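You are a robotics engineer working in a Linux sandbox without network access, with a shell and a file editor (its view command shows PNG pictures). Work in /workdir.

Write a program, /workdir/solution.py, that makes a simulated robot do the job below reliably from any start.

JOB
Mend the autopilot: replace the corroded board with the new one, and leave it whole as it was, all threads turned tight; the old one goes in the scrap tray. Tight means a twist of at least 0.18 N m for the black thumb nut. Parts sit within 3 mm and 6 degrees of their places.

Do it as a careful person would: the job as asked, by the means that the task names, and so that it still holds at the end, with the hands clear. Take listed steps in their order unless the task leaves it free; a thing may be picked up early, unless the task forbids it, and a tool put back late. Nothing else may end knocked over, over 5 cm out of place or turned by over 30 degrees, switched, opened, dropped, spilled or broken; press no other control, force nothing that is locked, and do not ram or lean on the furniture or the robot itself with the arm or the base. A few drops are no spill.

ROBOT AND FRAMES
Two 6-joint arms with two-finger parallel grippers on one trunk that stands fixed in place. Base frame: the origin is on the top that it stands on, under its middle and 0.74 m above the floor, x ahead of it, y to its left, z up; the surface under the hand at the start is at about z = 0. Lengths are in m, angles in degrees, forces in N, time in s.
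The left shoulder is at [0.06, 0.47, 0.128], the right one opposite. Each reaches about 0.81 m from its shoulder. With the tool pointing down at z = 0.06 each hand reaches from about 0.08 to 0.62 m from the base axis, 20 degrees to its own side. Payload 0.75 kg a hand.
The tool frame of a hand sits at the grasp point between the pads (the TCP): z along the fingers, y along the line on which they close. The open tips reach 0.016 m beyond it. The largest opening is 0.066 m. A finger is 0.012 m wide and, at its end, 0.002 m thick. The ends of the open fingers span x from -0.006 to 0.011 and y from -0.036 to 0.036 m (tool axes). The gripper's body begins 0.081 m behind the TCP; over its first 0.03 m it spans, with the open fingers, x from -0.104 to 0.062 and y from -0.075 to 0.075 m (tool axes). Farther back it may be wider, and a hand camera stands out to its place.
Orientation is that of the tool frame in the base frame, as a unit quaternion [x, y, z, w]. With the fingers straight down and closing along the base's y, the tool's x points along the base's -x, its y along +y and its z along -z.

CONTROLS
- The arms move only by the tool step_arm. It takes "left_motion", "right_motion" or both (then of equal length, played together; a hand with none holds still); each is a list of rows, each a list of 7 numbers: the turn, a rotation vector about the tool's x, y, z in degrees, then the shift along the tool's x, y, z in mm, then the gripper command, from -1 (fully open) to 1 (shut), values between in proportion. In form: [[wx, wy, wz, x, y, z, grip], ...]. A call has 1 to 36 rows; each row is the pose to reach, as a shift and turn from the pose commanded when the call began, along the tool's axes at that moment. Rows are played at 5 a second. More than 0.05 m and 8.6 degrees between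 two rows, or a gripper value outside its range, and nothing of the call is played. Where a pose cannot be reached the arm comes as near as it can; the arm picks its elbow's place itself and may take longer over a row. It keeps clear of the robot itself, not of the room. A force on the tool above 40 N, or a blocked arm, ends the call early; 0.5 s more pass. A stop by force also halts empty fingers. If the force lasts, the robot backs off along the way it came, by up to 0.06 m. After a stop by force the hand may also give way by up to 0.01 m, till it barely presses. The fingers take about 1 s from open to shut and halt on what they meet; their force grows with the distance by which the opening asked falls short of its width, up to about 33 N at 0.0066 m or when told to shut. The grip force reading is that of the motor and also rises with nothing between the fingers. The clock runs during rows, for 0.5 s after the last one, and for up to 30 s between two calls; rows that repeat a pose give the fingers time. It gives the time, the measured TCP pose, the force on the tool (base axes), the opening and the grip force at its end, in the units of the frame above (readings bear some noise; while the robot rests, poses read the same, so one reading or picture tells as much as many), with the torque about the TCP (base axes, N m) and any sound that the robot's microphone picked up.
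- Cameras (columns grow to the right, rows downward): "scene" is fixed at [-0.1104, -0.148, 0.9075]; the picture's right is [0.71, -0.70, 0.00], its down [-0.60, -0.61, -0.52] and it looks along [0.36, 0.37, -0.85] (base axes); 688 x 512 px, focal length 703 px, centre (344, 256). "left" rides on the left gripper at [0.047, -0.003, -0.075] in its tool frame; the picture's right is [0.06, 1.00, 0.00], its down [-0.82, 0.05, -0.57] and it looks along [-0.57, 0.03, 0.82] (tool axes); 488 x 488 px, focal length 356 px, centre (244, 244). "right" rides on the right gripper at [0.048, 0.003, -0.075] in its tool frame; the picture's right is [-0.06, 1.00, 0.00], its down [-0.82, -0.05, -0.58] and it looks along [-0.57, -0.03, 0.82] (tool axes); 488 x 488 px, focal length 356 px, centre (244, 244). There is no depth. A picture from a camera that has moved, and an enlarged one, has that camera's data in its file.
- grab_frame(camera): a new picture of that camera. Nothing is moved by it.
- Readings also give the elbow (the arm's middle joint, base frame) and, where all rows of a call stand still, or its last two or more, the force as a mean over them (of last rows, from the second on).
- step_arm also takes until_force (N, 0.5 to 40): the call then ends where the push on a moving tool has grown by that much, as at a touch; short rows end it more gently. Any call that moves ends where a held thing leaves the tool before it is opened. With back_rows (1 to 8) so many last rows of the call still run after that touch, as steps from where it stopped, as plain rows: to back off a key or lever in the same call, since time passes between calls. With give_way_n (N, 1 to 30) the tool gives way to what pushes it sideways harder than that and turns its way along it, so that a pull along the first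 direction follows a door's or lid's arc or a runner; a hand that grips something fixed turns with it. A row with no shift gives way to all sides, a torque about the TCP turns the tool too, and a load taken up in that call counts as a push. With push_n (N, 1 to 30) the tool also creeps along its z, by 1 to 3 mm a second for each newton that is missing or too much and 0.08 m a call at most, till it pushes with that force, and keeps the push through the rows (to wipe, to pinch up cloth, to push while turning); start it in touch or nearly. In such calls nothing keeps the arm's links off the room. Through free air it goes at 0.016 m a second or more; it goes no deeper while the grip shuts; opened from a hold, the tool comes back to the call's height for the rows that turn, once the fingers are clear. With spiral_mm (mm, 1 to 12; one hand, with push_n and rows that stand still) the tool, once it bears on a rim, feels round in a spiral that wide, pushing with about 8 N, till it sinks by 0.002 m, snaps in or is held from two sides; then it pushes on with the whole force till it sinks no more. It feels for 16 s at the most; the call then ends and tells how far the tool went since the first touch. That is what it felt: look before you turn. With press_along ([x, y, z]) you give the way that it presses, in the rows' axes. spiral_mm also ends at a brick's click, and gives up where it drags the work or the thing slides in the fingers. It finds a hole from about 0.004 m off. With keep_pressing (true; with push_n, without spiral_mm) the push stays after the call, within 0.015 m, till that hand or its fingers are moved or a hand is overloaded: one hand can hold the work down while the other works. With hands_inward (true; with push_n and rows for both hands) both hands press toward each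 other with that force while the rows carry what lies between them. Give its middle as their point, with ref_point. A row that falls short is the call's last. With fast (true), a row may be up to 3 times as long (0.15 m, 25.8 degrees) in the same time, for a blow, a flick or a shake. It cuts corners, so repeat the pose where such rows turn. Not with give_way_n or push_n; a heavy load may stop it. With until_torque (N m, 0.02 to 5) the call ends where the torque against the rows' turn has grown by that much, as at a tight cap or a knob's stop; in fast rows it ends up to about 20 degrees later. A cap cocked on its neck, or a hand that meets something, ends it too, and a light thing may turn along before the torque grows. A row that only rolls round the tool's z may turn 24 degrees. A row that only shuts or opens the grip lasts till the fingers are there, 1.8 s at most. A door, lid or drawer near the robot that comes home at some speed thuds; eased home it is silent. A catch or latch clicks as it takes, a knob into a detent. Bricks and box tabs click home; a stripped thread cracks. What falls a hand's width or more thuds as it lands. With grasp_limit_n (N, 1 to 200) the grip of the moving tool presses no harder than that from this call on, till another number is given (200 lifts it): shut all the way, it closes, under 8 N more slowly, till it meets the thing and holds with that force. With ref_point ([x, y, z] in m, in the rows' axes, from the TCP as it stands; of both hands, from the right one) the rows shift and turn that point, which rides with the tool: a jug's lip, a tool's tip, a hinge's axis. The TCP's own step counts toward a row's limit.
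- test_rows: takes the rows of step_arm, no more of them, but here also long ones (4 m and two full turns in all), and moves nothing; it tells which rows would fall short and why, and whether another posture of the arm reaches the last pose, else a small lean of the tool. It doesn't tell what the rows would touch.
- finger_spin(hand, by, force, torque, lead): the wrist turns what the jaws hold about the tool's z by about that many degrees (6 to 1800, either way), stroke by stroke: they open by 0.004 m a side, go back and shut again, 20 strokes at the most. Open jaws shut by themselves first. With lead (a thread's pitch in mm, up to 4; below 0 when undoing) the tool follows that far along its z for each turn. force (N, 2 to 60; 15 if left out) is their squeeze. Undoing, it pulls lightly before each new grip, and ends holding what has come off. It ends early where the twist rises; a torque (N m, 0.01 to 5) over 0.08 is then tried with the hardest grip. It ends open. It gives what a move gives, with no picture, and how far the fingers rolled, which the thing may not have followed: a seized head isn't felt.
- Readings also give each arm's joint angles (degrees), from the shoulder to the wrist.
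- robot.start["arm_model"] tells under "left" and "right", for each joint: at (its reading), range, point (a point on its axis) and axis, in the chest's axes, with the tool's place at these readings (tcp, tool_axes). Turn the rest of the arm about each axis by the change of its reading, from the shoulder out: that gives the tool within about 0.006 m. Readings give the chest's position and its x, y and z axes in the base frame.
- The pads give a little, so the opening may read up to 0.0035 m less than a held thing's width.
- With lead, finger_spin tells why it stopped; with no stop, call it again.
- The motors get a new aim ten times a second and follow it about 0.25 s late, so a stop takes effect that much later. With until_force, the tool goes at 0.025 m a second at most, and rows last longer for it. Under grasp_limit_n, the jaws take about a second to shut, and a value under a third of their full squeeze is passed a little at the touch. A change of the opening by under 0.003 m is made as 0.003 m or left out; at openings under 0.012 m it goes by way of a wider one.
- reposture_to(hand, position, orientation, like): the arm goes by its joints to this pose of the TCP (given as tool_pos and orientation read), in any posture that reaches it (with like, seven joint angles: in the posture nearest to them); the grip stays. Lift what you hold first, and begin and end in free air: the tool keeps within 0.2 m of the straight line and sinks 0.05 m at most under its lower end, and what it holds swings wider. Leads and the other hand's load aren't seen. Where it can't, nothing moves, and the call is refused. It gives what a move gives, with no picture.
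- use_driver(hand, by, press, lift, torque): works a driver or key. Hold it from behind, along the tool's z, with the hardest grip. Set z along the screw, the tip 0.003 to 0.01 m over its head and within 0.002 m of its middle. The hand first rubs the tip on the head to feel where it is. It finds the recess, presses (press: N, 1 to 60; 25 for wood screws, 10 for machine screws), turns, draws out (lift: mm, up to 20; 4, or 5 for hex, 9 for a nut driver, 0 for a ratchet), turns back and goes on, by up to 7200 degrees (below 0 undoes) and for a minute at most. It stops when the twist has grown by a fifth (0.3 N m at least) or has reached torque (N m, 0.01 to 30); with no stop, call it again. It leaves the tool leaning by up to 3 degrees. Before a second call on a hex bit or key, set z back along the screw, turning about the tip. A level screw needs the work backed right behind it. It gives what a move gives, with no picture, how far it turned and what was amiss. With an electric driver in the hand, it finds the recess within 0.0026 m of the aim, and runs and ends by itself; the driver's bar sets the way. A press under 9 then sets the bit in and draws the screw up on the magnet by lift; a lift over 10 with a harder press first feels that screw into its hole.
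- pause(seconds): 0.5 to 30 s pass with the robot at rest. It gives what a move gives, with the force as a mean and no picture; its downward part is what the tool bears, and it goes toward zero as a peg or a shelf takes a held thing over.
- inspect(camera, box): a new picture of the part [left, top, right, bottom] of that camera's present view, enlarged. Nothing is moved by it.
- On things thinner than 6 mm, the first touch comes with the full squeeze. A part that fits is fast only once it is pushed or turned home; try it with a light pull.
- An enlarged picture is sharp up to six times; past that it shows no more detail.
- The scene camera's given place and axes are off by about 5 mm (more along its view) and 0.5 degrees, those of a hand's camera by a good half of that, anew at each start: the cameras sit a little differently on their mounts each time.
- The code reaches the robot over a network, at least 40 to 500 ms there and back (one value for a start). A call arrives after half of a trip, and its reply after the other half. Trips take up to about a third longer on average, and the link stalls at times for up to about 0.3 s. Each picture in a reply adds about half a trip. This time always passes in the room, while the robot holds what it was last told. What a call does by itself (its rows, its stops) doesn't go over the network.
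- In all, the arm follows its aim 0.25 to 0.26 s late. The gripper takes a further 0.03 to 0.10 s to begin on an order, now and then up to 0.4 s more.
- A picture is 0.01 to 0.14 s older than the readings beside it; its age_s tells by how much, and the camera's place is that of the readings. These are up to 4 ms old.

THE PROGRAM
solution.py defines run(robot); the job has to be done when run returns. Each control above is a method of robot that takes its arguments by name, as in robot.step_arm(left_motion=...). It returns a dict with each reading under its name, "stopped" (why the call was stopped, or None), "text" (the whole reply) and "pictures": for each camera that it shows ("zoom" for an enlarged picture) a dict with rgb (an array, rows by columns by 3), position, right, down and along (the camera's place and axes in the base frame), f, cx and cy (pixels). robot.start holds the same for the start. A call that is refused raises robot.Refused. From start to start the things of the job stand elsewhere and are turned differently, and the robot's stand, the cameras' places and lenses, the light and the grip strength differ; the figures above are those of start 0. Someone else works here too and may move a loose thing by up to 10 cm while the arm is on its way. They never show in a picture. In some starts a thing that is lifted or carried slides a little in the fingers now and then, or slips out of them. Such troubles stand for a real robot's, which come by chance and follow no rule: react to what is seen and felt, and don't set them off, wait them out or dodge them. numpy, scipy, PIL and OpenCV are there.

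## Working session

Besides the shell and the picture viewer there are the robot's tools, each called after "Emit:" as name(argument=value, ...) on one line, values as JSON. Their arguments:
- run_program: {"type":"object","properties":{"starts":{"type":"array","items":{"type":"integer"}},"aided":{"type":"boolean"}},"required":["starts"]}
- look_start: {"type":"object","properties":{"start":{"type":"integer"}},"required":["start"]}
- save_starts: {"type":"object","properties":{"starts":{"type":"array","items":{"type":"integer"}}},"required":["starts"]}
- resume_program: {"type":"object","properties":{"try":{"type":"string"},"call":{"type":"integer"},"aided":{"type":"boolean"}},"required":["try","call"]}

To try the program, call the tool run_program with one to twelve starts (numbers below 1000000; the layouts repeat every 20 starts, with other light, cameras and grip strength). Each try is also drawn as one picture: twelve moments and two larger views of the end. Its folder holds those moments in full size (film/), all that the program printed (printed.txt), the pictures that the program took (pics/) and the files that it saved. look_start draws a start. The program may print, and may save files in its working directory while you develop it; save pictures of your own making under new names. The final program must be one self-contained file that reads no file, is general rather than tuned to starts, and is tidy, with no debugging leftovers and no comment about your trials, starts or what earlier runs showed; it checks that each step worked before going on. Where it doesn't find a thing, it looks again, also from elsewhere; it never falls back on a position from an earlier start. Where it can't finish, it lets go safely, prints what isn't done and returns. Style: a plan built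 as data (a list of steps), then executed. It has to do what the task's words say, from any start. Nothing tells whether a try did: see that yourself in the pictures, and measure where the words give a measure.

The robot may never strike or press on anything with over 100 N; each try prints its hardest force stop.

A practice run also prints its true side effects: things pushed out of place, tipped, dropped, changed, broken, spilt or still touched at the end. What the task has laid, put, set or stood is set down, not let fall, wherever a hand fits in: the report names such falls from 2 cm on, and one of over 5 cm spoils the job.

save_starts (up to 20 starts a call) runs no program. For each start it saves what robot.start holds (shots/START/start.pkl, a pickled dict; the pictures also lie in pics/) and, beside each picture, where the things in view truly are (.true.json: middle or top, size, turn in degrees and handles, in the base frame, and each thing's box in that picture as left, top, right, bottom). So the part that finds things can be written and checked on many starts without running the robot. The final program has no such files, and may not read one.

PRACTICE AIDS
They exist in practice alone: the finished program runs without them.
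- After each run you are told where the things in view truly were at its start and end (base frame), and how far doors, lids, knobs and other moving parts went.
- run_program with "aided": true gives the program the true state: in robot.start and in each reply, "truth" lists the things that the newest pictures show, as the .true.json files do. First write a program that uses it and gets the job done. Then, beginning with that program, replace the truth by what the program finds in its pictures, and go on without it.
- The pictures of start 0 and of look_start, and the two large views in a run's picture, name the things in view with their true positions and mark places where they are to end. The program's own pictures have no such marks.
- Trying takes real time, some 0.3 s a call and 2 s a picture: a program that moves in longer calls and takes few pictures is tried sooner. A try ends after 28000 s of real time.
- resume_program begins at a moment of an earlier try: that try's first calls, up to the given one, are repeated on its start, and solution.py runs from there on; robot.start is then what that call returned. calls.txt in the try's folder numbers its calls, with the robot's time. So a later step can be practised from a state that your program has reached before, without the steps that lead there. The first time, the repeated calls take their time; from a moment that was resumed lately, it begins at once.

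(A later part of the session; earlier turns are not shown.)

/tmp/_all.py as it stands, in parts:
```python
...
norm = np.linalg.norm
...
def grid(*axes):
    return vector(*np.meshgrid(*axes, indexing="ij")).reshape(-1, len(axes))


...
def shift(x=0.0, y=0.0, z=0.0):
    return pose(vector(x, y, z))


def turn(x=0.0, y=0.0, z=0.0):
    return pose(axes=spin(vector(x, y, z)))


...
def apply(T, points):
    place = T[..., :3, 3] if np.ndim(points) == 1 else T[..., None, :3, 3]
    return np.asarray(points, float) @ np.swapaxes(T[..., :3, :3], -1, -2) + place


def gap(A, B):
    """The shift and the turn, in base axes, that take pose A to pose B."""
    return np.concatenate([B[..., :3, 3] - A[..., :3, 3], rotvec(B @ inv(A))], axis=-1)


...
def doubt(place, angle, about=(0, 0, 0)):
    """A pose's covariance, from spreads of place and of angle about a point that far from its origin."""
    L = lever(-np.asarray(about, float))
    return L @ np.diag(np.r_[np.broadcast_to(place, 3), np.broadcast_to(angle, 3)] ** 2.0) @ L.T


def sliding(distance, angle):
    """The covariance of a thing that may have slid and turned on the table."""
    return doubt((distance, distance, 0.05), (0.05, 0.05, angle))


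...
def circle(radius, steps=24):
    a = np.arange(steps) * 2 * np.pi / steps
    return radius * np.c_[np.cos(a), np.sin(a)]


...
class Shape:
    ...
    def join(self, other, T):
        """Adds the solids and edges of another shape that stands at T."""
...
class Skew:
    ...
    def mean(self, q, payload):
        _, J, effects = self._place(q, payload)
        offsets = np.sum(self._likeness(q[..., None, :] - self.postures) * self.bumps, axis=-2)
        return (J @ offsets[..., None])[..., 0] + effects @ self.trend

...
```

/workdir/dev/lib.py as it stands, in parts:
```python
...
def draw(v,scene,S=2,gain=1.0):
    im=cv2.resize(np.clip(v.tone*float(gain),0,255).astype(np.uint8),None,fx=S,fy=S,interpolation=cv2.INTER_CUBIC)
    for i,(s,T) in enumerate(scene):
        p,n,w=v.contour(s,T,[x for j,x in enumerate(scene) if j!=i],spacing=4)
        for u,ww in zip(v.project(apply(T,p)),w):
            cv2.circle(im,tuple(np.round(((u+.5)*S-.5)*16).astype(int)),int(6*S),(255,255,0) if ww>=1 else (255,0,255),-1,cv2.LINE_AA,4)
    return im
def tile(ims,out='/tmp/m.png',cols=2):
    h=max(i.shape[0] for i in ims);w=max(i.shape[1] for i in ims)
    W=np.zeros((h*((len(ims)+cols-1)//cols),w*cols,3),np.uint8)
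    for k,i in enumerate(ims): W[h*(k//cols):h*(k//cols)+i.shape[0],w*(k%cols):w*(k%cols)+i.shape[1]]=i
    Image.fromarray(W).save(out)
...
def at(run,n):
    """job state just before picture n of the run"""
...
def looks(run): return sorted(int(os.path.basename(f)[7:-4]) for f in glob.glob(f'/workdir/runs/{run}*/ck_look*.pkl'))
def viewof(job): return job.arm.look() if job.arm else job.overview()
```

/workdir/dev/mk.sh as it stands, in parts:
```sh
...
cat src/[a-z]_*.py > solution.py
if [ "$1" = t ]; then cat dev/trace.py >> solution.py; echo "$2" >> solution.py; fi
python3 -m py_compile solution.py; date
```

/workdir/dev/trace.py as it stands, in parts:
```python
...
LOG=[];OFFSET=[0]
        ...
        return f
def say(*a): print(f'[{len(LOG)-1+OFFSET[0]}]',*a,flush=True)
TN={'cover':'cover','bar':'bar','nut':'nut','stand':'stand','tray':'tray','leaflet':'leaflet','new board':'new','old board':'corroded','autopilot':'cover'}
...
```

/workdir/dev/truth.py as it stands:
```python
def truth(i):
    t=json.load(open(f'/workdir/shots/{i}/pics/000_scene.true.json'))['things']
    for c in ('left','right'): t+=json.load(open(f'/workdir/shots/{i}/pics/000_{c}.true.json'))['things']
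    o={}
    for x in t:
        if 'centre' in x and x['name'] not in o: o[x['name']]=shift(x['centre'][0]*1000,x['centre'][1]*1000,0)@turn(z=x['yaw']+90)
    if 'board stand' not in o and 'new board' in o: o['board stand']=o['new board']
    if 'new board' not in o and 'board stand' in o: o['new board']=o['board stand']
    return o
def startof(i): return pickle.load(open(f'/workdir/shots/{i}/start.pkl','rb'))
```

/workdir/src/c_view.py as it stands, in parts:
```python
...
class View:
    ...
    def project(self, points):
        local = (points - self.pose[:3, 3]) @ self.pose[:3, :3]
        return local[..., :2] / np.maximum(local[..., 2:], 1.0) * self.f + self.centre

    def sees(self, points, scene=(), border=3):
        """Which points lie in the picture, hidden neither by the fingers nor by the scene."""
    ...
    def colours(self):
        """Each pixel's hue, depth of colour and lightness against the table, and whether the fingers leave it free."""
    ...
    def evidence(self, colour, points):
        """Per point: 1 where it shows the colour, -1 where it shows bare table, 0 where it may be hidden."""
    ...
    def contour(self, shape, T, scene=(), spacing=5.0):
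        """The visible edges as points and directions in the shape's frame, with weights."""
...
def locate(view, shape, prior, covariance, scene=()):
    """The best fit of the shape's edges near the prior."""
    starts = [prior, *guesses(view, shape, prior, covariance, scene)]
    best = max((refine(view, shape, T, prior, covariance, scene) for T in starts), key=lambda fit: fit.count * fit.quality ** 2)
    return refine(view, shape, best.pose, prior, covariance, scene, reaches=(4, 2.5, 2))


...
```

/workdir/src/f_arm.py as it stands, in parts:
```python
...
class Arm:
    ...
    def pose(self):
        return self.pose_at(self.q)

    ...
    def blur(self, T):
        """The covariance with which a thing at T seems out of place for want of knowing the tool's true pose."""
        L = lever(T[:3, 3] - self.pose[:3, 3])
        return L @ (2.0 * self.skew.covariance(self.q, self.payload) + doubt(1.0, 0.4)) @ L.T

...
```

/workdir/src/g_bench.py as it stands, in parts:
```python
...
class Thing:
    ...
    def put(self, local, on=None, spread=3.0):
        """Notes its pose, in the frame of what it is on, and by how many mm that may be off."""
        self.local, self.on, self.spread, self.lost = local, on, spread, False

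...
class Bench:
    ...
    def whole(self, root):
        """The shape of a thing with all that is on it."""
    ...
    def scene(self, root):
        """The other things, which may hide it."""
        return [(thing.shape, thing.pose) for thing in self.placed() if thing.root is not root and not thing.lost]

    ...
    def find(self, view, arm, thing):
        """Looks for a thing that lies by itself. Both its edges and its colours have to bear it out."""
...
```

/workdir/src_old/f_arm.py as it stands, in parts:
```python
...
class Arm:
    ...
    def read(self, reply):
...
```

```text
[321]   hold left nut 0.71,0.67/75 [-0.1 -0.1  0.9 -0.   1.1 -0. ] err [-0.8 -0.1 -0.6] yaw -68 tilt 0
[321]   bearings left True 0.66,0.63/253 [-0.1 -0.5  0.4 -0.1 -0.   0.1] at [355.1  88.5 161.9]
[323]   hold left nut 0.67,0.63/72 [ 0.2 -0.  -0.4 -0.  -0.4  0. ] err [-0.6 -0.6 -0.2] yaw -69 tilt 1
[323]   bearings left True 0.71,0.68/277 [-0.  -0.3 -0.1 -0.  -0.   0. ] at [354.4  88.2 144.4]
[324]   roll -159 twist -0.06 op 26.5 [354.7  89.4 144.6] 1.7
[327]   lower from [-0.5 -0.3 15.2 -0.1  0.  -0.2] to [ 0.2 -0.2 -0.1 -0.2 -0.1 -0.1] push 11.6
[328]   press 5 [1.7, -2.3, 5.2] [ 0.   0.  -0.   0.   0.   0.1]
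[329]   roll 160 twist 0.09 op 26.0 [355.5  88.4 128.8] 1.9
[335]   roll 159 twist 0.08 op 26.5 [355.6  88.3 128.6] 1.0
[339]   roll 159 twist 0.09 op 26.7 [355.6  88.4 127.5] 1.7
[343]   roll 159 twist 0.12 op 26.0 [356.3  88.  126.1] 1.1
[347]   roll 159 twist 0.11 op 26.7 [355.9  88.3 123.7] 0.9
[351]   roll 160 twist 0.08 op 26.5 [355.1  88.8 122.1] 0.5
[355]     ! ['stopped in row 13 (left hand): the torque grew by the amount asked; the commanded pose is now the measured one']
[355]   roll 102 twist -0.23 op 26.2 [354.1  87.9 121.3] 2.1
[359]   roll -153 twist 0.25 op 26.7 [355.2  89.5 121.7] 2.7
[360]   roll -145 twist 0.41 op 26.7 [355.3  89.5 121.7] 0.3
[361]   roll -137 twist 0.37 op 26.7 [355.5  89.4 121.7] -0.9
[363] STEP 13 take the hands clear t 876.5 wall 787
[366] DONE 886.0 wall 792

start 36: the program ran to its end; ended at 830 s after 348 calls; force stops 0; side effects: none; picture: runs/019_start36/film.png
truly, at the start (base frame, m): autopilot cover middle [0.21, 0.0, 0.07], turned -90.0 degrees; new board middle [0.28, -0.262, 0.038], turned -61.0 degrees; black thumb nut middle [0.21, 0.076, 0.112], turned -90.0 degrees; black thumb nut middle [0.21, -0.076, 0.112], turned -90.0 degrees; scrap tray top [0.182, 0.235, 0.004], turned -129.0 degrees; leaflet middle [0.437, 0.121, 0.133], turned -104.0 degrees; board stand middle [0.28, -0.262, 0.008], turned -61.0 degrees; scrap tray middle [0.182, 0.235, 0.018], turned -129.0 degrees
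truly, at the end (base frame, m): autopilot cover middle [0.21, 0.001, 0.07], turned -90.0 degrees; black thumb nut middle [0.21, 0.076, 0.112], turned -32.0 degrees; black thumb nut middle [0.21, -0.076, 0.112], turned 50.0 degrees; corroded board middle [0.183, 0.235, 0.037], turned 141.0 degrees; scrap tray top [0.182, 0.235, 0.004], turned -129.0 degrees; board stand middle [0.281, -0.263, 0.008], turned -62.0 degrees; scrap tray middle [0.182, 0.235, 0.018], turned -129.0 degrees; leaflet middle [0.437, 0.121, 0.133], turned -104.0 degrees
2 [209.8 -72.1 128.3] 0.6
[265]   roll 160 twist 0.10 op 26.8 [209.9 -72.1 126.6] 0.2
[269]   roll 159 twist 0.12 op 26.0 [209.7 -72.7 125.2] 1.7
[273]   roll 159 twist 0.16 op 26.6 [210.  -72.2 124.3] 0.5
[277]   roll 159 twist 0.14 op 26.8 [210.  -72.3 123.4] 2.2
[281]     ! ['stopped in row 13 (right hand): the torque grew by the amount asked; the commanded pose is now the measured on']
[281]   roll 110 twist -0.26 op 26.0 [210.2 -72.6 122.1] 2.7
[285]   roll -153 twist 0.34 op 26.0 [209.4 -72.6 122.3] 0.8
[286]   roll -145 twist 0.26 op 26.0 [209.5 -72.2 122.4] 0.0
[287]   roll -137 twist 0.55 op 26.2 [210.  -72.  122.6] 0.8
[289] STEP 12 screw the left nut on tight t 688.2 wall 674
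[290]   choose left nut left lean 0 yaw 60
[295]   find left nut left True 0.81,0.75/54 agr 1.00 [312.3 361.8   0. ] 0 moved [ 2.3  1.8 -0.4] err [ 1.1 -0.5 -0. ] yaw -72 tilt 0
[298]   find left nut left True 0.74,0.69/70 agr 1.00 [311.5 361.6   0. ] 0 moved [-0.8 -0.2 -0. ] err [ 0.3 -0.7 -0. ] yaw -72 tilt 0
[300]   lift left nut miss [-0.8  0.1 -1.3  0.2  0.1  0.2] op 26.0
[304]   hold left nut 0.71,0.64/81 [-0.2  0.   0.6 -0.1 -0.6  0. ] err [ 0.2  1.  -0.1] yaw -73 tilt 1
[304]   bearings left True 0.72,0.68/274 [-0.1 -1.  -0.1 -0.  -0.  -0.1] at [210.4  77.7 164.6]
[306]   hold left nut 0.70,0.65/76 [-0.3  0.   0.5  0.1  1.4 -0. ] err [ 0.5 -1.3 -1.4] yaw -73 tilt 1
[306]   bearings left True 0.70,0.67/283 [0.2 0.2 0.2 0.1 0.  0. ] at [208.9  79.  145.1]
[307]   roll -160 twist -0.08 op 26.0 [208.2  80.  143.2] 2.3
[309]   lower from [-0.5 -0.5 14.4 -0.1 -0.  -0.1] to [-0.2 -0.4 -0.9 -0.   0.1 -0.2] push 10.7
[310]   press 5 [0.7, -1.7, 4.6] [ 0.  -0.   0.1 -0.  -0.2 -0. ]
[311]   roll 160 twist 0.08 op 26.0 [210.9  77.7 127.6] 4.0
[317]   roll 159 twist 0.08 op 26.6 [210.4  78.6 127.7] 2.5
[321]   roll 160 twist 0.11 op 26.8 [211.   77.8 126.7] 0.5
[325]   roll 159 twist 0.06 op 26.0 [210.4  78.5 125.1] 4.1
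[329]   roll 159 twist 0.07 op 26.8 [210.   78.7 124.1] 2.6
[333]   roll 160 twist 0.09 op 26.2 [210.9  77.8 123.4] 1.2
[337]     ! ['stopped in row 14 (left hand): the torque grew by the amount asked; the commanded pose is now the measured one']
[337]   roll 106 twist -0.29 op 26.2 [208.9  78.5 121.3] 0.4
[341]   roll -153 twist 0.30 op 26.4 [210.4  78.9 121.7] 0.1
[342]   roll -145 twist 0.39 op 26.4 [210.5  78.9 121.8] 0.0
[343]   roll -137 twist 0.47 op 26.6 [210.6  79.  121.7] 0.5
[345] STEP 13 take the hands clear t 821.4 wall 770
[348] DONE 830.0 wall 775

start 39: the program ran to its end; ended at 891 s after 348 calls; force stops 0; side effects: none; picture: runs/019_start39/film.png
truly, at the start (base frame, m): autopilot cover middle [0.36, -0.05, 0.07], turned -90.0 degrees; new board middle [0.21, -0.249, 0.038], turned -75.0 degrees; black thumb nut middle [0.36, 0.026, 0.112], turned -90.0 degrees; black thumb nut middle [0.36, -0.126, 0.112], turned -90.0 degrees; scrap tray top [0.349, 0.328, 0.004], turned -91.0 degrees; board stand middle [0.21, -0.249, 0.008], turned -75.0 degrees; scrap tray middle [0.349, 0.328, 0.018], turned -91.0 degrees; leaflet middle [0.584, 0.006, 0.133], turned -77.0 degrees
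truly, at the end (base frame, m): autopilot cover middle [0.359, -0.051, 0.07], turned -90.0 degrees; black thumb nut middle [0.36, 0.026, 0.112], turned -41.0 degrees; black thumb nut middle [0.36, -0.126, 0.112], turned -89.0 degrees; corroded board middle [0.349, 0.327, 0.037], turned -76.0 degrees; scrap tray middle [0.349, 0.328, 0.018], turned -91.0 degrees; board stand middle [0.21, -0.249, 0.008], turned -74.0 degrees
] 0.1
[275]   roll 160 twist 0.10 op 26.8 [ 364.1 -110.2  123.2] 1.5
[279]     ! ['stopped in row 13 (right hand): the torque grew by the amount asked; the commanded pose is now the measured on']
[279]   roll 102 twist -0.24 op 26.1 [ 363.8 -111.1  122.1] 1.1
[283]   roll -154 twist 0.25 op 26.7 [ 363.6 -110.7  122.2] -0.3
[284]   roll -146 twist 0.41 op 26.7 [ 363.6 -110.6  122.2] 0.6
[285]   roll -137 twist 0.35 op 26.8 [ 363.5 -110.6  122.2] 0.4
[286]   roll -129 twist 0.26 op 26.7 [ 363.5 -110.5  122.1] 1.8
[287]   roll -121 twist 0.29 op 26.1 [ 363.6 -110.5  122.1] 1.4
[288]   roll -114 twist 0.50 op 26.3 [ 364.  -110.5  122.1] 1.7
[290] STEP 12 screw the left nut on tight t 743.6 wall 687
[291]   choose left nut left lean 0 yaw -150
[295]   find left nut left True 0.72,0.67/47 0.73,0.68/47 0.16,0.12/6 0.20,0.13/7 agr 1.00 [189.2 -28.9   0. ] 120 moved [-0.8  1.1  0.2] err [-0.1  0.7  0. ] yaw -69 tilt 0
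[298]   find left nut left True 0.70,0.67/68 0.70,0.66/68 agr 0.80 [189.7 -28.8   0. ] 121 moved [0.5 0.2 0.3] err [0.4 0.9 0. ] yaw -68 tilt 0
[300]   lift left nut miss [-0.8  0.8 -0.9  0.   0.1  0.3] op 26.3
[303]   hold left nut 0.68,0.64/78 [ 0.1 -0.1  0.8 -0.  -0.3  0. ] err [0.4 0.1 0.1] yaw -70 tilt 0
[303]   bearings left True 0.71,0.68/269 [ 0.5  0.6  0.1  0.  -0.  -0.1] at [364.2  40.5 161.6]
[305]   hold left nut 0.69,0.66/77 [ 0.1 -0.1 -0.1  0.1  0.1  0. ] err [0.8 0.9 0.2] yaw -70 tilt 0
[305]   bearings left True 0.69,0.65/271 [ 0.4  0.5  0.1 -0.  -0.   0.1] at [364.6  40.2 144.5]
[306]   roll -159 twist -0.08 op 26.3 [364.   41.5 146.1] -0.6
[310]   lower from [ 0.7 -0.6 19.6 -0.6 -0.2 -0.1] to [ 0.4  0.1  0.  -0.6 -0.4  0.1] push -3.9
[311]   press 5 [5.7, -9.8, 6.6] [ 0.1 -0.   0.  -0.2 -0.   0.1]
[312]   roll 160 twist 0.12 op 26.1 [364.9  40.8 128.1] 5.4
[318]   roll 159 twist 0.14 op 26.7 [364.8  40.9 125.8] 0.2
[322]   roll 159 twist 0.13 op 26.7 [365.6  40.5 125.5] 0.7
[326]   roll 159 twist 0.05 op 26.1 [365.2  40.7 123.4] 3.4
[330]   roll 159 twist 0.10 op 26.8 [365.5  40.4 129.2] -0.2
[334]   roll 159 twist 0.11 op 26.1 [365.1  40.8 124.1] 1.2
[338]     ! ['stopped in row 14 (left hand): the torque grew by the amount asked; the commanded pose is now the measured one']
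[338]   roll 114 twist -0.39 op 26.1 [366.3  41.2 123. ] 2.0
[342]   roll -153 twist 0.37 op 26.1 [364.7  41.2 122.3] -0.2
[343]   roll -145 twist 0.48 op 26.1 [364.8  40.8 122.3] 2.4
[345] STEP 13 take the hands clear t 881.0 wall 784
[348] DONE 890.9 wall 789
```

```bash
cd /workdir; python3 - <<'E'
p='dev/trace.py';s=open(p).read()
s=s.replace("def say(*a): print(f'[{len(LOG)-1+OFFSET[0]}]',*a,flush=True)","""import builtins
def say(*a):
    with open('trace.txt','a') as f: builtins.print(f'[{len(LOG)-1+OFFSET[0]}]',*a,file=f)
def print(*a):
    say('PRINT',*a);builtins.print(f'[{len(LOG)-1+OFFSET[0]}]',*a)""")
open(p,'w').write(s)
E
cd runs; for r in 019_*; do echo == $r; grep -B2 -E '^  [a-z0-9]' $r/printed.txt | grep -v '^--' | cut -c1-200 | head -12; done; ls 019_start21 | grep -v ck_
```

```text
== 019_start21
== 019_start22
== 019_start25
[205]   choose cover left lean 40 yaw -90
[208]   find cover left True 0.33,0.32/84 0.64,0.58/150 0.40,0.21/82 0.51,0.18/101 agr 1.00 [ 159.1 -213.5    0. ] 3 moved [59.1 -3.5  3.4] err [-2.4 -7.1  0. ] yaw 0 tilt 0
  the cover has been moved
== 019_start26
[197]   find bar left True 0.84,0.77/181 0.70,0.15/53 0.74,0.17/72 0.72,0.24/150 agr 1.00 [430.7  63.4   0. ] 0 moved [0.7 3.4 0.2] err [-0.2 -0.8 -0. ] yaw -1 tilt 0
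[200]   find bar left False 0.84,0.82/269 0.23,0.03/58 0.71,0.18/203 0.26,0.22/76
  the bar isn't where it was
[206]   find bar left True 0.85,0.77/177 0.72,0.20/146 0.67,0.19/53 0.71,0.18/63 agr 1.00 [430.6  64.4   0. ] 0 moved [-2.5 -3.2 -0.3] err [-0.3  0.2  0. ] yaw -1 tilt 0
[209]   find bar left False 0.80,0.79/265 0.69,0.19/200 0.40,0.03/109 0.55,0.04/154
  the bar isn't where it was
[215]   find bar left True 0.85,0.81/180 0.69,0.16/53 0.69,0.20/53 0.69,0.17/74 agr 1.00 [430.9  63.6   0. ] 0 moved [-2.2  1.8 -0.2] err [-0.  -0.5 -0. ] yaw -1 tilt 0
[218]   find bar left False 0.80,0.79/263 0.26,0.03/70 0.25,0.17/72 0.39,0.02/106
  the bar isn't where it was
[224]   find bar left True 0.85,0.80/179 0.72,0.20/147 0.70,0.18/55 0.70,0.17/73 agr 1.00 [430.8  63.7   0. ] 0 moved [-2.3 -3.3 -0.2] err [-0.1 -0.5  0. ] yaw -1 tilt 0
[227]   find bar left False 0.81,0.79/267 0.22,0.04/64 0.39,0.02/109 0.53,0.04/144
  the bar isn't where it was
== 019_start28
[193]   find bar left True 0.85,0.81/182 0.74,0.38/25 0.84,0.83/179 0.72,0.37/27 agr 1.00 [372.4 207.8   0. ] 45 moved [ 2.4 -2.2  0.3] err [0.8 0.8 0. ] yaw 0 tilt 0
[196]   find bar left True 0.00,0.00/0 0.82,0.16/77 0.91,0.28/74 0.91,0.38/71 agr 1.00 [508.2 110.2   0. ] -6 moved [135.9 -97.6 -51.1] err [194.6 -92.8   0. ] yaw -52 tilt 0
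  the bar has been moved
  neither arm has the room and the reach to move the bar
  neither arm has the room and the reach to move the bar
  neither arm has the room and the reach to move the bar
  neither arm has the room and the reach to move the bar
  neither arm has the room and the reach to move the bar
== 019_start29
== 019_start30
== 019_start31
== 019_start32
== 019_start33
== 019_start36
[190]   find bar right True 0.85,0.81/169 0.55,0.12/109 0.53,0.13/108 agr 1.00 [ 370.4 -180.1    0. ] 45 moved [ 0.4 -0.1 -0.2] err [-1.8  0.6  0. ] yaw -0 tilt 0
[193]   find bar right False 0.00,0.00/0 0.06,0.04/16 0.04,0.04/9 0.01,0.01/1
  the bar isn't where it was
== 019_start39
calls.txt
film
film.png
log.pkl
pics
printed.txt
solution.py
```

```bash
cd /workdir; sed -n '/STEP 9/,/STEP 10/p' runs/019_start36/printed.txt | cut -c1-200; sed -n '/STEP 10/,/STEP 11/p' runs/019_start25/printed.txt | cut -c1-200; cat > /tmp/a.py <<'E'
exec(open('/workdir/dev/lib.py').read())
ims=[]
for run,n in (('019_start26',200),('019_start28',193),('019_start28',196),('019_start36',193)):
    j=at(run,n);v=viewof(j);b=j.bench['bar']
    im=draw(v,[(b.shape,b.pose)],S=1)
    for c,pts in b.shape.probes.items():
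        P=apply(b.pose,pts);ok=v.sees(P);e=v.evidence(c,P)
        print(run,n,c,e[ok])
        for u,o in zip(v.project(P),ok):
            if o: cv2.circle(im,tuple(u.astype(int)),3,(255,0,0) if c=='grey' else (0,255,0),1)
    ims.append(im)
tile(ims)
E
OMP_NUM_THREADS=1 python3 /tmp/a.py
```

```text
[185] STEP 9 put the bar back t 438.5 wall 432
[186]   choose bar right lean 20 yaw 135
[190]   find bar right True 0.85,0.81/169 0.55,0.12/109 0.53,0.13/108 agr 1.00 [ 370.4 -180.1    0. ] 45 moved [ 0.4 -0.1 -0.2] err [-1.8  0.6  0. ] yaw -0 tilt 0
[193]   find bar right False 0.00,0.00/0 0.06,0.04/16 0.04,0.04/9 0.01,0.01/1
  the bar isn't where it was
[196]   find bar scene False 0.26,0.22/25 0.00,0.00/0 0.35,0.29/4 0.00,0.00/0
[199]   find bar right True 0.00,0.01/0 0.73,0.59/97 0.73,0.60/98 0.34,0.08/43 agr 1.00 [ 444.5 -172.4    0. ] 44 moved [74.1  7.7 -0.9] err [ 0.2 -2.7  0. ] yaw -0 tilt 0
[199]   choose bar right lean 10 yaw 134
[201]   find bar right True 0.84,0.76/172 0.05,0.05/13 0.10,0.08/17 0.23,0.09/49 agr 1.00 [ 442.8 -169.6    0. ] 44 moved [-1.7  2.8 -0.1] err [-1.5  0.1  0. ] yaw -0 tilt 0
[204]   find bar right True 0.80,0.78/253 0.45,0.08/130 0.18,0.18/33 0.18,0.18/35 agr 1.00 [ 442.5 -168.2    0. ] 44 moved [-0.3  1.4  0.1] err [-1.7  1.5  0. ] yaw -0 tilt 0
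[206]   lift bar miss [-1.2  0.4  0.7  0.1  0.3 -0.1] op 14.8
[209]   hold bar 0.84,0.83/327 [ 1.3  0.  -0.5 -0.  -0.1 -0.1] err [ 0.5 -1.1  0.4] yaw -0 tilt 0
[209]   bearings right True 0.82,0.73/349 [-0.  -0.1  0.2  0.   0.  -0. ] at [206.7   6.6 159.7]
[211]   hold bar 0.81,0.80/316 [ 0.2  0.  -0.  -0.  -0.1  0. ] err [ 0.6 -1.4  1.2] yaw 0 tilt 0
[211]   bearings right True 0.82,0.74/358 [-0.  -0.1 -0.1 -0.   0.   0. ] at [213.9   7.2 142.4]
[214]   lower from [-0.2 -0.  34.6  0.1  0.1 -0.2] to [ 0.  -0.3  0.6  0.1 -0.   0. ] push 12.2
[217] STEP 10 put the cover back t 508.3 wall 490
[204] STEP 10 put the cover back t 489.5 wall 443
[205]   choose cover left lean 40 yaw -90
[208]   find cover left True 0.33,0.32/84 0.64,0.58/150 0.40,0.21/82 0.51,0.18/101 agr 1.00 [ 159.1 -213.5    0. ] 3 moved [59.1 -3.5  3.4] err [-2.4 -7.1  0. ] yaw 0 tilt 0
  the cover has been moved
[208]   choose cover left lean 40 yaw -87
[210]   find cover left True 0.77,0.75/213 0.76,0.75/212 0.77,0.75/213 0.33,0.27/78 agr 0.69 [ 157.2 -207.     0. ] 2 moved [-1.9  6.5 -1.1] err [-4.3 -0.6 -0. ] yaw -1 tilt 0
[213]   find cover left True 0.82,0.80/450 0.20,0.19/43 0.62,0.47/128 0.26,0.16/46 agr 0.64 [ 160.  -204.9    0. ] 2 moved [ 2.8  2.1 -0.4] err [-1.4  1.5  0. ] yaw -1 tilt 0
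[215]   lift cover miss [ 0.  -0.8 -0.8 -0.2 -0.1 -0.1] op 13.6
[218]   hold cover 0.86,0.47/305 [-0.6  0.2  1.2 -0.  -0.2 -0.2] err [-0.7 -1.1  0.1] yaw -0 tilt 0
[218]   bearings left False  [ 0.  0.  0.  0.  0. -0.] at [370.7 159.3 238.7]
[219]   lower from [ -0.5  -0.  113.1  -0.1   0.3   0.4] to [-0.2 -0.9 -0.  -0.6 -0.3  0.4] push 4.9
[222] STEP 11 screw the right nut on tight t 546.8 wall 510
019_start26 200 grey [1 1 1 1 1]
019_start26 200 cream [ 1  1  1  1  1 -1 -1 -1 -1 -1]
019_start28 193 grey [1 1 1 1 1]
019_start28 193 cream [1 1 1 1 1 1 1 1 1 1]
019_start28 196 grey [1 1 1 1 1]
019_start28 196 cream [-1 -1 -1 -1 -1 -1 -1 -1 -1 -1]
019_start36 193 grey [1 1 1 1 1]
019_start36 193 cream [-1 -1  1  1  1  1  1  1  1]
```

View /tmp/m.png

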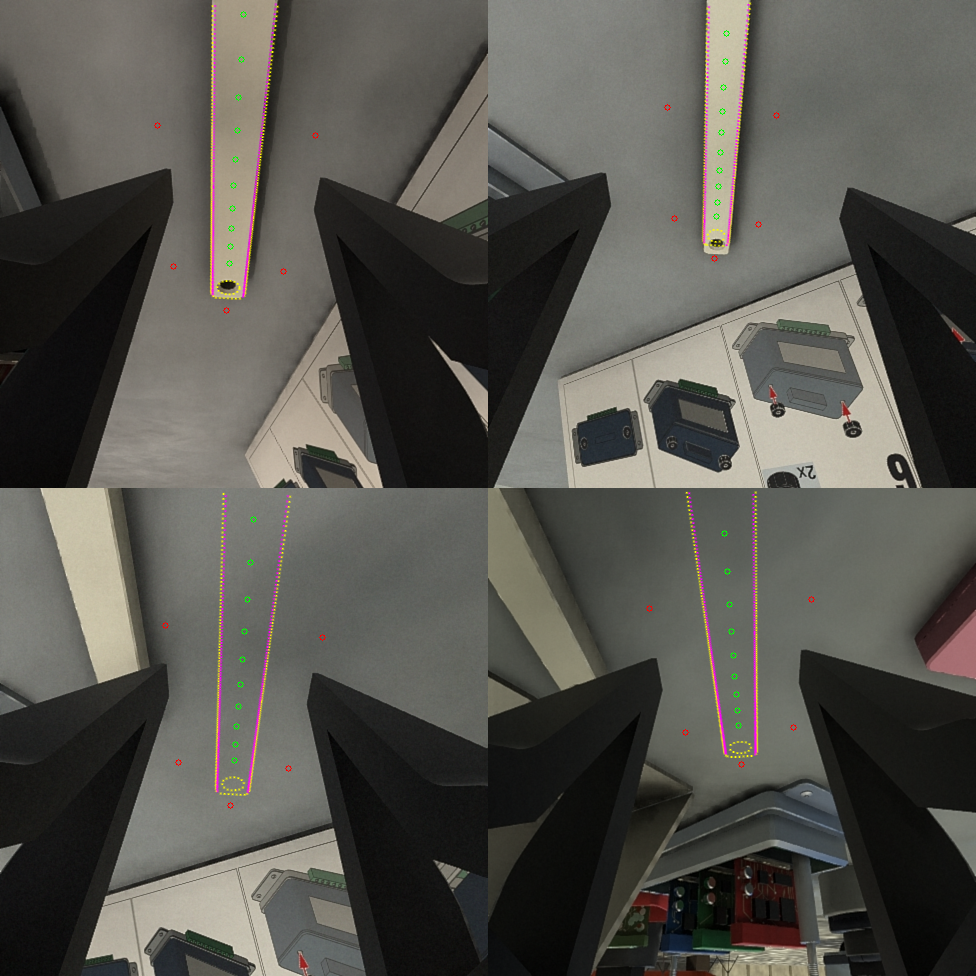

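```bash
cd /workdir; cat > /tmp/a.py <<'E'
exec(open('/workdir/dev/lib.py').read())
runs=[os.path.basename(d) for d in sorted(glob.glob('runs/01[89]*'))]
for run in runs:
    rows={'scene':[], 'hand':[]}
    for n in looks(run):
        j=at(run,n);b=j.bench['bar']
        if b.pose is None or b.on is not None or b.lost: continue
        if run[-2:] in('28','36') and n>190: continue
        v=viewof(j);sc=j.bench.scene(b)
        P=apply(b.pose,grid([0],np.linspace(-60,60,9),[12]))
        if v.sees(P,sc).sum()<5: continue
        f=locate(v,b.shape,b.pose,sliding(5,3)+(j.arm.blur(b.pose) if j.arm else doubt(5,.4)),sc)
        if f.support<.6: continue
        for y in np.linspace(-60,60,9):
            P=apply(f.pose,[(0,y,12),(-26,y,0),(26,y,0)])
            if v.sees(P,sc).all():
                u,w=np.round(v.project(P)).astype(int).T;L=v.logs[w,u]-v.white
                t=L[1:][L[1:].sum(1).argmax()];d=L[0]-t
                rows['hand' if j.arm else 'scene'].append([d.mean(),d[0]-d[1],d[2]-d[1],L[0,0]-L[0,1],L[0,2]-L[0,1],t[0]-t[1],t[2]-t[1],v.colours[2][w[0],u[0]]])
    for k,r in rows.items():
        if r: print(run[-2:],k,len(r),' '.join('%5.2f..%5.2f |'%tuple(np.percentile(c,[5,95])) for c in np.array(r).T))
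E
echo "local light | local r-g | local b-g | abs r-g | abs b-g | table r-g | table b-g | light"; OMP_NUM_THREADS=1 python3 /tmp/a.py
```

```text
local light | local r-g | local b-g | abs r-g | abs b-g | table r-g | table b-g | light
20 scene 9  0.37.. 0.41 |  0.01.. 0.02 | -0.04..-0.02 |  0.01.. 0.02 | -0.04..-0.02 | -0.00.. 0.00 | -0.00.. 0.01 |  0.35.. 0.38 |
20 hand 12  0.29.. 0.37 | -0.04.. 0.04 | -0.08.. 0.01 | -0.05.. 0.03 | -0.10..-0.01 | -0.02..-0.01 | -0.02..-0.01 |  0.18.. 0.36 |
27 scene 36  0.34.. 0.45 |  0.04.. 0.05 | -0.09..-0.06 |  0.04.. 0.04 | -0.09..-0.07 | -0.01.. 0.00 | -0.01.. 0.00 |  0.33.. 0.47 |
27 hand 29  0.05.. 0.36 |  0.00.. 0.04 | -0.10..-0.01 |  0.04.. 0.05 | -0.10..-0.07 |  0.00.. 0.04 | -0.07.. 0.01 |  0.29.. 0.43 |
34 scene 45  0.30.. 0.52 |  0.03.. 0.06 | -0.10..-0.07 |  0.04.. 0.05 | -0.10..-0.07 | -0.01.. 0.01 | -0.01.. 0.02 |  0.19.. 0.54 |
34 hand 14  0.34.. 0.41 |  0.04.. 0.06 | -0.11..-0.08 |  0.04.. 0.05 | -0.12..-0.10 | -0.01.. 0.01 | -0.03..-0.00 |  0.19.. 0.43 |
21 scene 36  0.43.. 0.57 |  0.03.. 0.06 | -0.10..-0.08 |  0.04.. 0.06 | -0.10..-0.08 | -0.01.. 0.01 | -0.02.. 0.01 |  0.33.. 0.50 |
21 hand 13  0.36.. 0.44 |  0.04.. 0.05 | -0.10..-0.08 |  0.04.. 0.05 | -0.09..-0.08 | -0.00.. 0.00 |  0.00.. 0.01 |  0.13.. 0.36 |
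22 scene 45 -0.51.. 0.44 |  0.03.. 0.05 | -0.10..-0.04 |  0.04.. 0.05 | -0.11..-0.05 | -0.01.. 0.01 | -0.01.. 0.00 | -0.64.. 0.44 |
22 hand 34  0.29.. 0.39 |  0.00.. 0.02 | -0.06..-0.01 |  0.00.. 0.01 | -0.08..-0.06 | -0.02.. 0.01 | -0.06..-0.02 |  0.22.. 0.39 |
25 scene 36  0.15.. 0.46 |  0.03.. 0.05 | -0.09..-0.07 |  0.03.. 0.05 | -0.09..-0.08 | -0.01.. 0.01 | -0.01.. 0.01 |  0.08.. 0.47 |
25 hand 12  0.33.. 0.40 |  0.03.. 0.05 | -0.11..-0.08 |  0.04.. 0.05 | -0.09..-0.08 | -0.00.. 0.01 | -0.00.. 0.02 |  0.18.. 0.36 |
26 scene 18  0.38.. 0.46 |  0.03.. 0.05 | -0.10..-0.08 |  0.02.. 0.04 | -0.10..-0.08 | -0.01..-0.01 | -0.00.. 0.01 |  0.23.. 0.40 |
26 hand 90  0.17.. 0.46 |  0.03.. 0.05 | -0.10..-0.08 |  0.01.. 0.04 | -0.11..-0.09 | -0.03..-0.00 | -0.02.. 0.00 |  0.02.. 0.47 |
28 scene 45  0.45.. 0.52 |  0.02.. 0.04 | -0.10..-0.05 |  0.04.. 0.05 | -0.11..-0.10 |  0.00.. 0.02 | -0.05..-0.00 |  0.32.. 0.47 |
29 scene 45  0.33.. 0.42 |  0.04.. 0.05 | -0.10..-0.08 |  0.03.. 0.04 | -0.09..-0.07 | -0.01..-0.00 | -0.00.. 0.01 |  0.27.. 0.52 |
29 hand 11  0.33.. 0.42 |  0.03.. 0.05 | -0.10..-0.08 |  0.03.. 0.04 | -0.10..-0.09 | -0.01.. 0.01 | -0.01.. 0.01 |  0.15.. 0.41 |
30 hand 13  0.37.. 0.45 |  0.03.. 0.04 | -0.10..-0.08 |  0.03.. 0.04 | -0.12..-0.11 | -0.01.. 0.00 | -0.03..-0.02 |  0.26.. 0.41 |
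31 scene 21  0.40.. 0.50 |  0.04.. 0.05 | -0.10..-0.08 |  0.04.. 0.05 | -0.10..-0.09 | -0.01.. 0.00 | -0.01.. 0.01 |  0.30.. 0.43 |
31 hand 12  0.32.. 0.40 |  0.03.. 0.05 | -0.10..-0.08 |  0.04.. 0.06 | -0.10..-0.08 | -0.00.. 0.02 | -0.01.. 0.01 |  0.22.. 0.41 |
32 scene 18  0.35.. 0.43 |  0.01.. 0.05 | -0.10..-0.08 |  0.01.. 0.04 | -0.10..-0.09 | -0.02.. 0.00 | -0.01.. 0.00 |  0.28.. 0.42 |
32 hand 23  0.29.. 0.41 |  0.00.. 0.04 | -0.10..-0.03 |  0.02.. 0.05 | -0.10..-0.08 | -0.00.. 0.02 | -0.06.. 0.01 |  0.24.. 0.41 |
33 scene 18  0.42.. 0.53 |  0.03.. 0.05 | -0.10..-0.08 |  0.04.. 0.05 | -0.10..-0.08 | -0.00.. 0.01 | -0.01.. 0.01 |  0.30.. 0.45 |
33 hand 12  0.36.. 0.47 |  0.03.. 0.06 | -0.10..-0.08 |  0.04.. 0.05 | -0.09..-0.08 | -0.01.. 0.02 | -0.00.. 0.02 |  0.21.. 0.36 |
36 scene 27 -0.76.. 0.50 |  0.02.. 0.06 | -0.10.. 0.01 |  0.02.. 0.05 | -0.10.. 0.03 | -0.01.. 0.01 | -0.01.. 0.01 | -1.38.. 0.45 |
36 hand 30  0.39.. 0.46 |  0.04.. 0.06 | -0.10..-0.08 |  0.04.. 0.05 | -0.10..-0.08 | -0.01.. 0.00 | -0.01.. 0.01 |  0.43.. 0.51 |
39 scene 36 -0.39.. 0.49 |  0.02.. 0.05 | -0.09..-0.01 |  0.03.. 0.04 | -0.10..-0.02 | -0.01.. 0.01 | -0.01.. 0.00 | -0.78.. 0.47 |
39 hand 13  0.31.. 0.43 |  0.04.. 0.06 | -0.11..-0.08 |  0.03.. 0.05 | -0.10..-0.07 | -0.02..-0.00 | -0.00.. 0.02 |  0.18.. 0.42 |
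```

```bash
cd /workdir; cat > dev/bench.py <<'E'
exec(open('/workdir/dev/lib.py').read())
# usage: bench.py part parts stride [names]
part,parts,stride=map(int,sys.argv[1:4]);names=sys.argv[4].split(',') if len(sys.argv)>4 else ['bar','left nut','right nut','cover','stand','tray']
runs=[os.path.basename(d) for d in sorted(glob.glob('runs/01[89]*'))]
items=[(r,n) for r in runs for n in looks(r) if n>5 and not(r[-2:] in('28','36','26') and n>190) and not (r[-2:]=='25' and 204<n<210)][::stride][part::parts]
out=[]
for run,n in items:
    j=at(run,n);v=viewof(j);B=j.bench;rng=np.random.default_rng(n)
    arm=j.arm
    if arm: arm.correct=lambda *a:None
    for name in names:
        t=B[name]
        if t.pose is None or t.on is not None or t.lost: continue
        T=t.pose;sp=t.spread;sh=B.whole(t);vis=v.contour(sh,T,B.scene(t))[2].sum()
        a=rng.uniform(0,6.28)
        if vis>5 or not arm: P=shift(70*np.cos(a),70*np.sin(a))@T;kind='shove'
        else:
            way=v.pose[:3,2];c=v.pose[:3,3]-way*v.pose[2,3]/way[2];P=shift(c[0],c[1])@turn(z=a*57)
            kind='absent'
        for kind,P in ((kind,P),)+((('same',T),) if vis>30 and arm else ()):
            t.put(P,spread=sp);t0=time.time();ok=B.find(v,arm,t);d=gap(T,t.pose)
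            yaw=abs((d[5]+t.period/2)%t.period-t.period/2)
            res='none' if not ok else 'right' if norm(d[:2])<22 and yaw<12 else 'WRONG'
            out.append((run,n,j.cam,name,kind,round(vis),res,d[[0,1,5]].round(),round(time.time()-t0,2)))
        t.put(T,spread=sp)
pickle.dump(out,open(f'/tmp/bench{part}.pkl','wb'))
E
cat > dev/bench.sh <<'E'
cd /workdir; export OMP_NUM_THREADS=1
python3 dev/bench.py 0 2 "$@" & python3 dev/bench.py 1 2 "$@"; wait
python3 - <<'X'
import pickle,collections
o=sum((pickle.load(open(f'/tmp/bench{k}.pkl','rb')) for k in(0,1)),[])
C=collections.defaultdict(collections.Counter)
for run,n,cam,name,kind,vis,res,d,t in o:
    big={'bar':40,'nut':12,'cover':60,'stand':30,'tray':40}[name.split()[-1]]
    C[name.split()[-1],'scene' if cam=='scene' else 'hand',kind+('' if kind!='shove' else ' big' if vis>big else ' little')][res]+=1
for k in sorted(C): print(*k,dict(C[k]))
for x in [x for x in o if x[6]=='WRONG' or x[4]=='same' and x[6]!='right'][:25]: print(*x)
X
E
time bash dev/bench.sh 3
```

```text
bar hand absent {'WRONG': 5, 'none': 27}
bar hand same {'right': 19, 'none': 1}
bar hand shove big {'right': 12, 'WRONG': 5, 'none': 1}
bar hand shove little {'WRONG': 1, 'none': 3}
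bar scene shove big {'right': 17, 'WRONG': 3, 'none': 3}
bar scene shove little {'right': 2}
cover hand absent {'none': 51}
cover hand same {'right': 23, 'none': 5}
cover hand shove big {'right': 13, 'WRONG': 3, 'none': 6}
cover hand shove little {'none': 14}
cover scene shove big {'right': 29, 'none': 3}
nut hand absent {'none': 201, 'WRONG': 1}
nut hand same {'right': 26}
nut hand shove big {'right': 46}
nut hand shove little {'right': 5, 'none': 6}
nut scene shove big {'none': 10, 'right': 64, 'WRONG': 3}
nut scene shove little {'right': 12, 'none': 5}
stand hand absent {'none': 113}
stand hand same {'right': 34, 'none': 4, 'WRONG': 5}
stand hand shove big {'right': 30, 'none': 5, 'WRONG': 8}
stand hand shove little {'none': 13, 'WRONG': 1, 'right': 2}
stand scene shove big {'right': 51, 'none': 5, 'WRONG': 1}
stand scene shove little {'none': 2}
tray hand absent {'none': 119}
tray hand same {'right': 39, 'WRONG': 2}
tray hand shove big {'right': 30, 'WRONG': 3, 'none': 3}
tray hand shove little {'right': 4, 'none': 13}
tray scene shove big {'right': 56, 'none': 3}
018_start20 164 scene left nut shove 14 WRONG [ 53. 151.   0.] 0.1
018_start27 139 right bar absent 2 WRONG [  44.  259. -166.] 0.26
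019_start21 130 left cover same 31 none [0. 0. 0.] 0.07
019_start21 130 left stand shove 13 WRONG [-41.   6.   1.] 0.17
019_start21 154 left tray shove 96 WRONG [24. 17.  2.] 1.21
019_start22 11 left stand same 64 none [ 0.  0. -0.] 0.09
019_start22 166 right bar shove 58 WRONG [ 0. 30. -0.] 0.35
019_start25 144 left bar absent 0 WRONG [508. -53.   7.] 0.37
019_start26 7 left stand shove 43 WRONG [33. 32.  5.] 0.56
019_start26 7 left stand same 43 WRONG [34. 31.  1.] 0.5
019_start26 7 left tray shove 78 WRONG [24. 26.  3.] 1.46
019_start26 7 left tray same 78 WRONG [24. 25.  3.] 1.46
019_start26 58 scene stand shove 56 WRONG [-14. -29. -22.] 0.34
019_start26 114 left stand same 31 none [0. 0. 0.] 0.11
019_start26 169 scene bar shove 63 WRONG [ 79. -44.  -4.] 0.45
019_start26 185 right bar shove 46 WRONG [15. 69.  0.] 0.24
019_start28 113 right stand shove 39 WRONG [  7.  16. -90.] 0.19
019_start28 143 left bar shove 56 WRONG [ 51. -51.   2.] 0.23
019_start28 166 right cover same 36 none [0. 0. 0.] 0.08
019_start29 15 left stand same 61 none [ 0.  0. -0.] 0.25
019_start29 135 left cover shove 153 WRONG [  5. -69.  90.] 0.3
019_start29 135 left stand shove 111 WRONG [ 11. -24.  -3.] 0.27
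019_start29 135 left stand same 111 WRONG [ 11. -24.  -3.] 0.27
019_start30 168 right bar absent 0 WRONG [479. -89.  77.] 0.26
019_start31 146 right bar absent 0 WRONG [133. 418.  13.] 0.27
real	3m45.487s
user	7m9.879s
sys	0m9.201s
```

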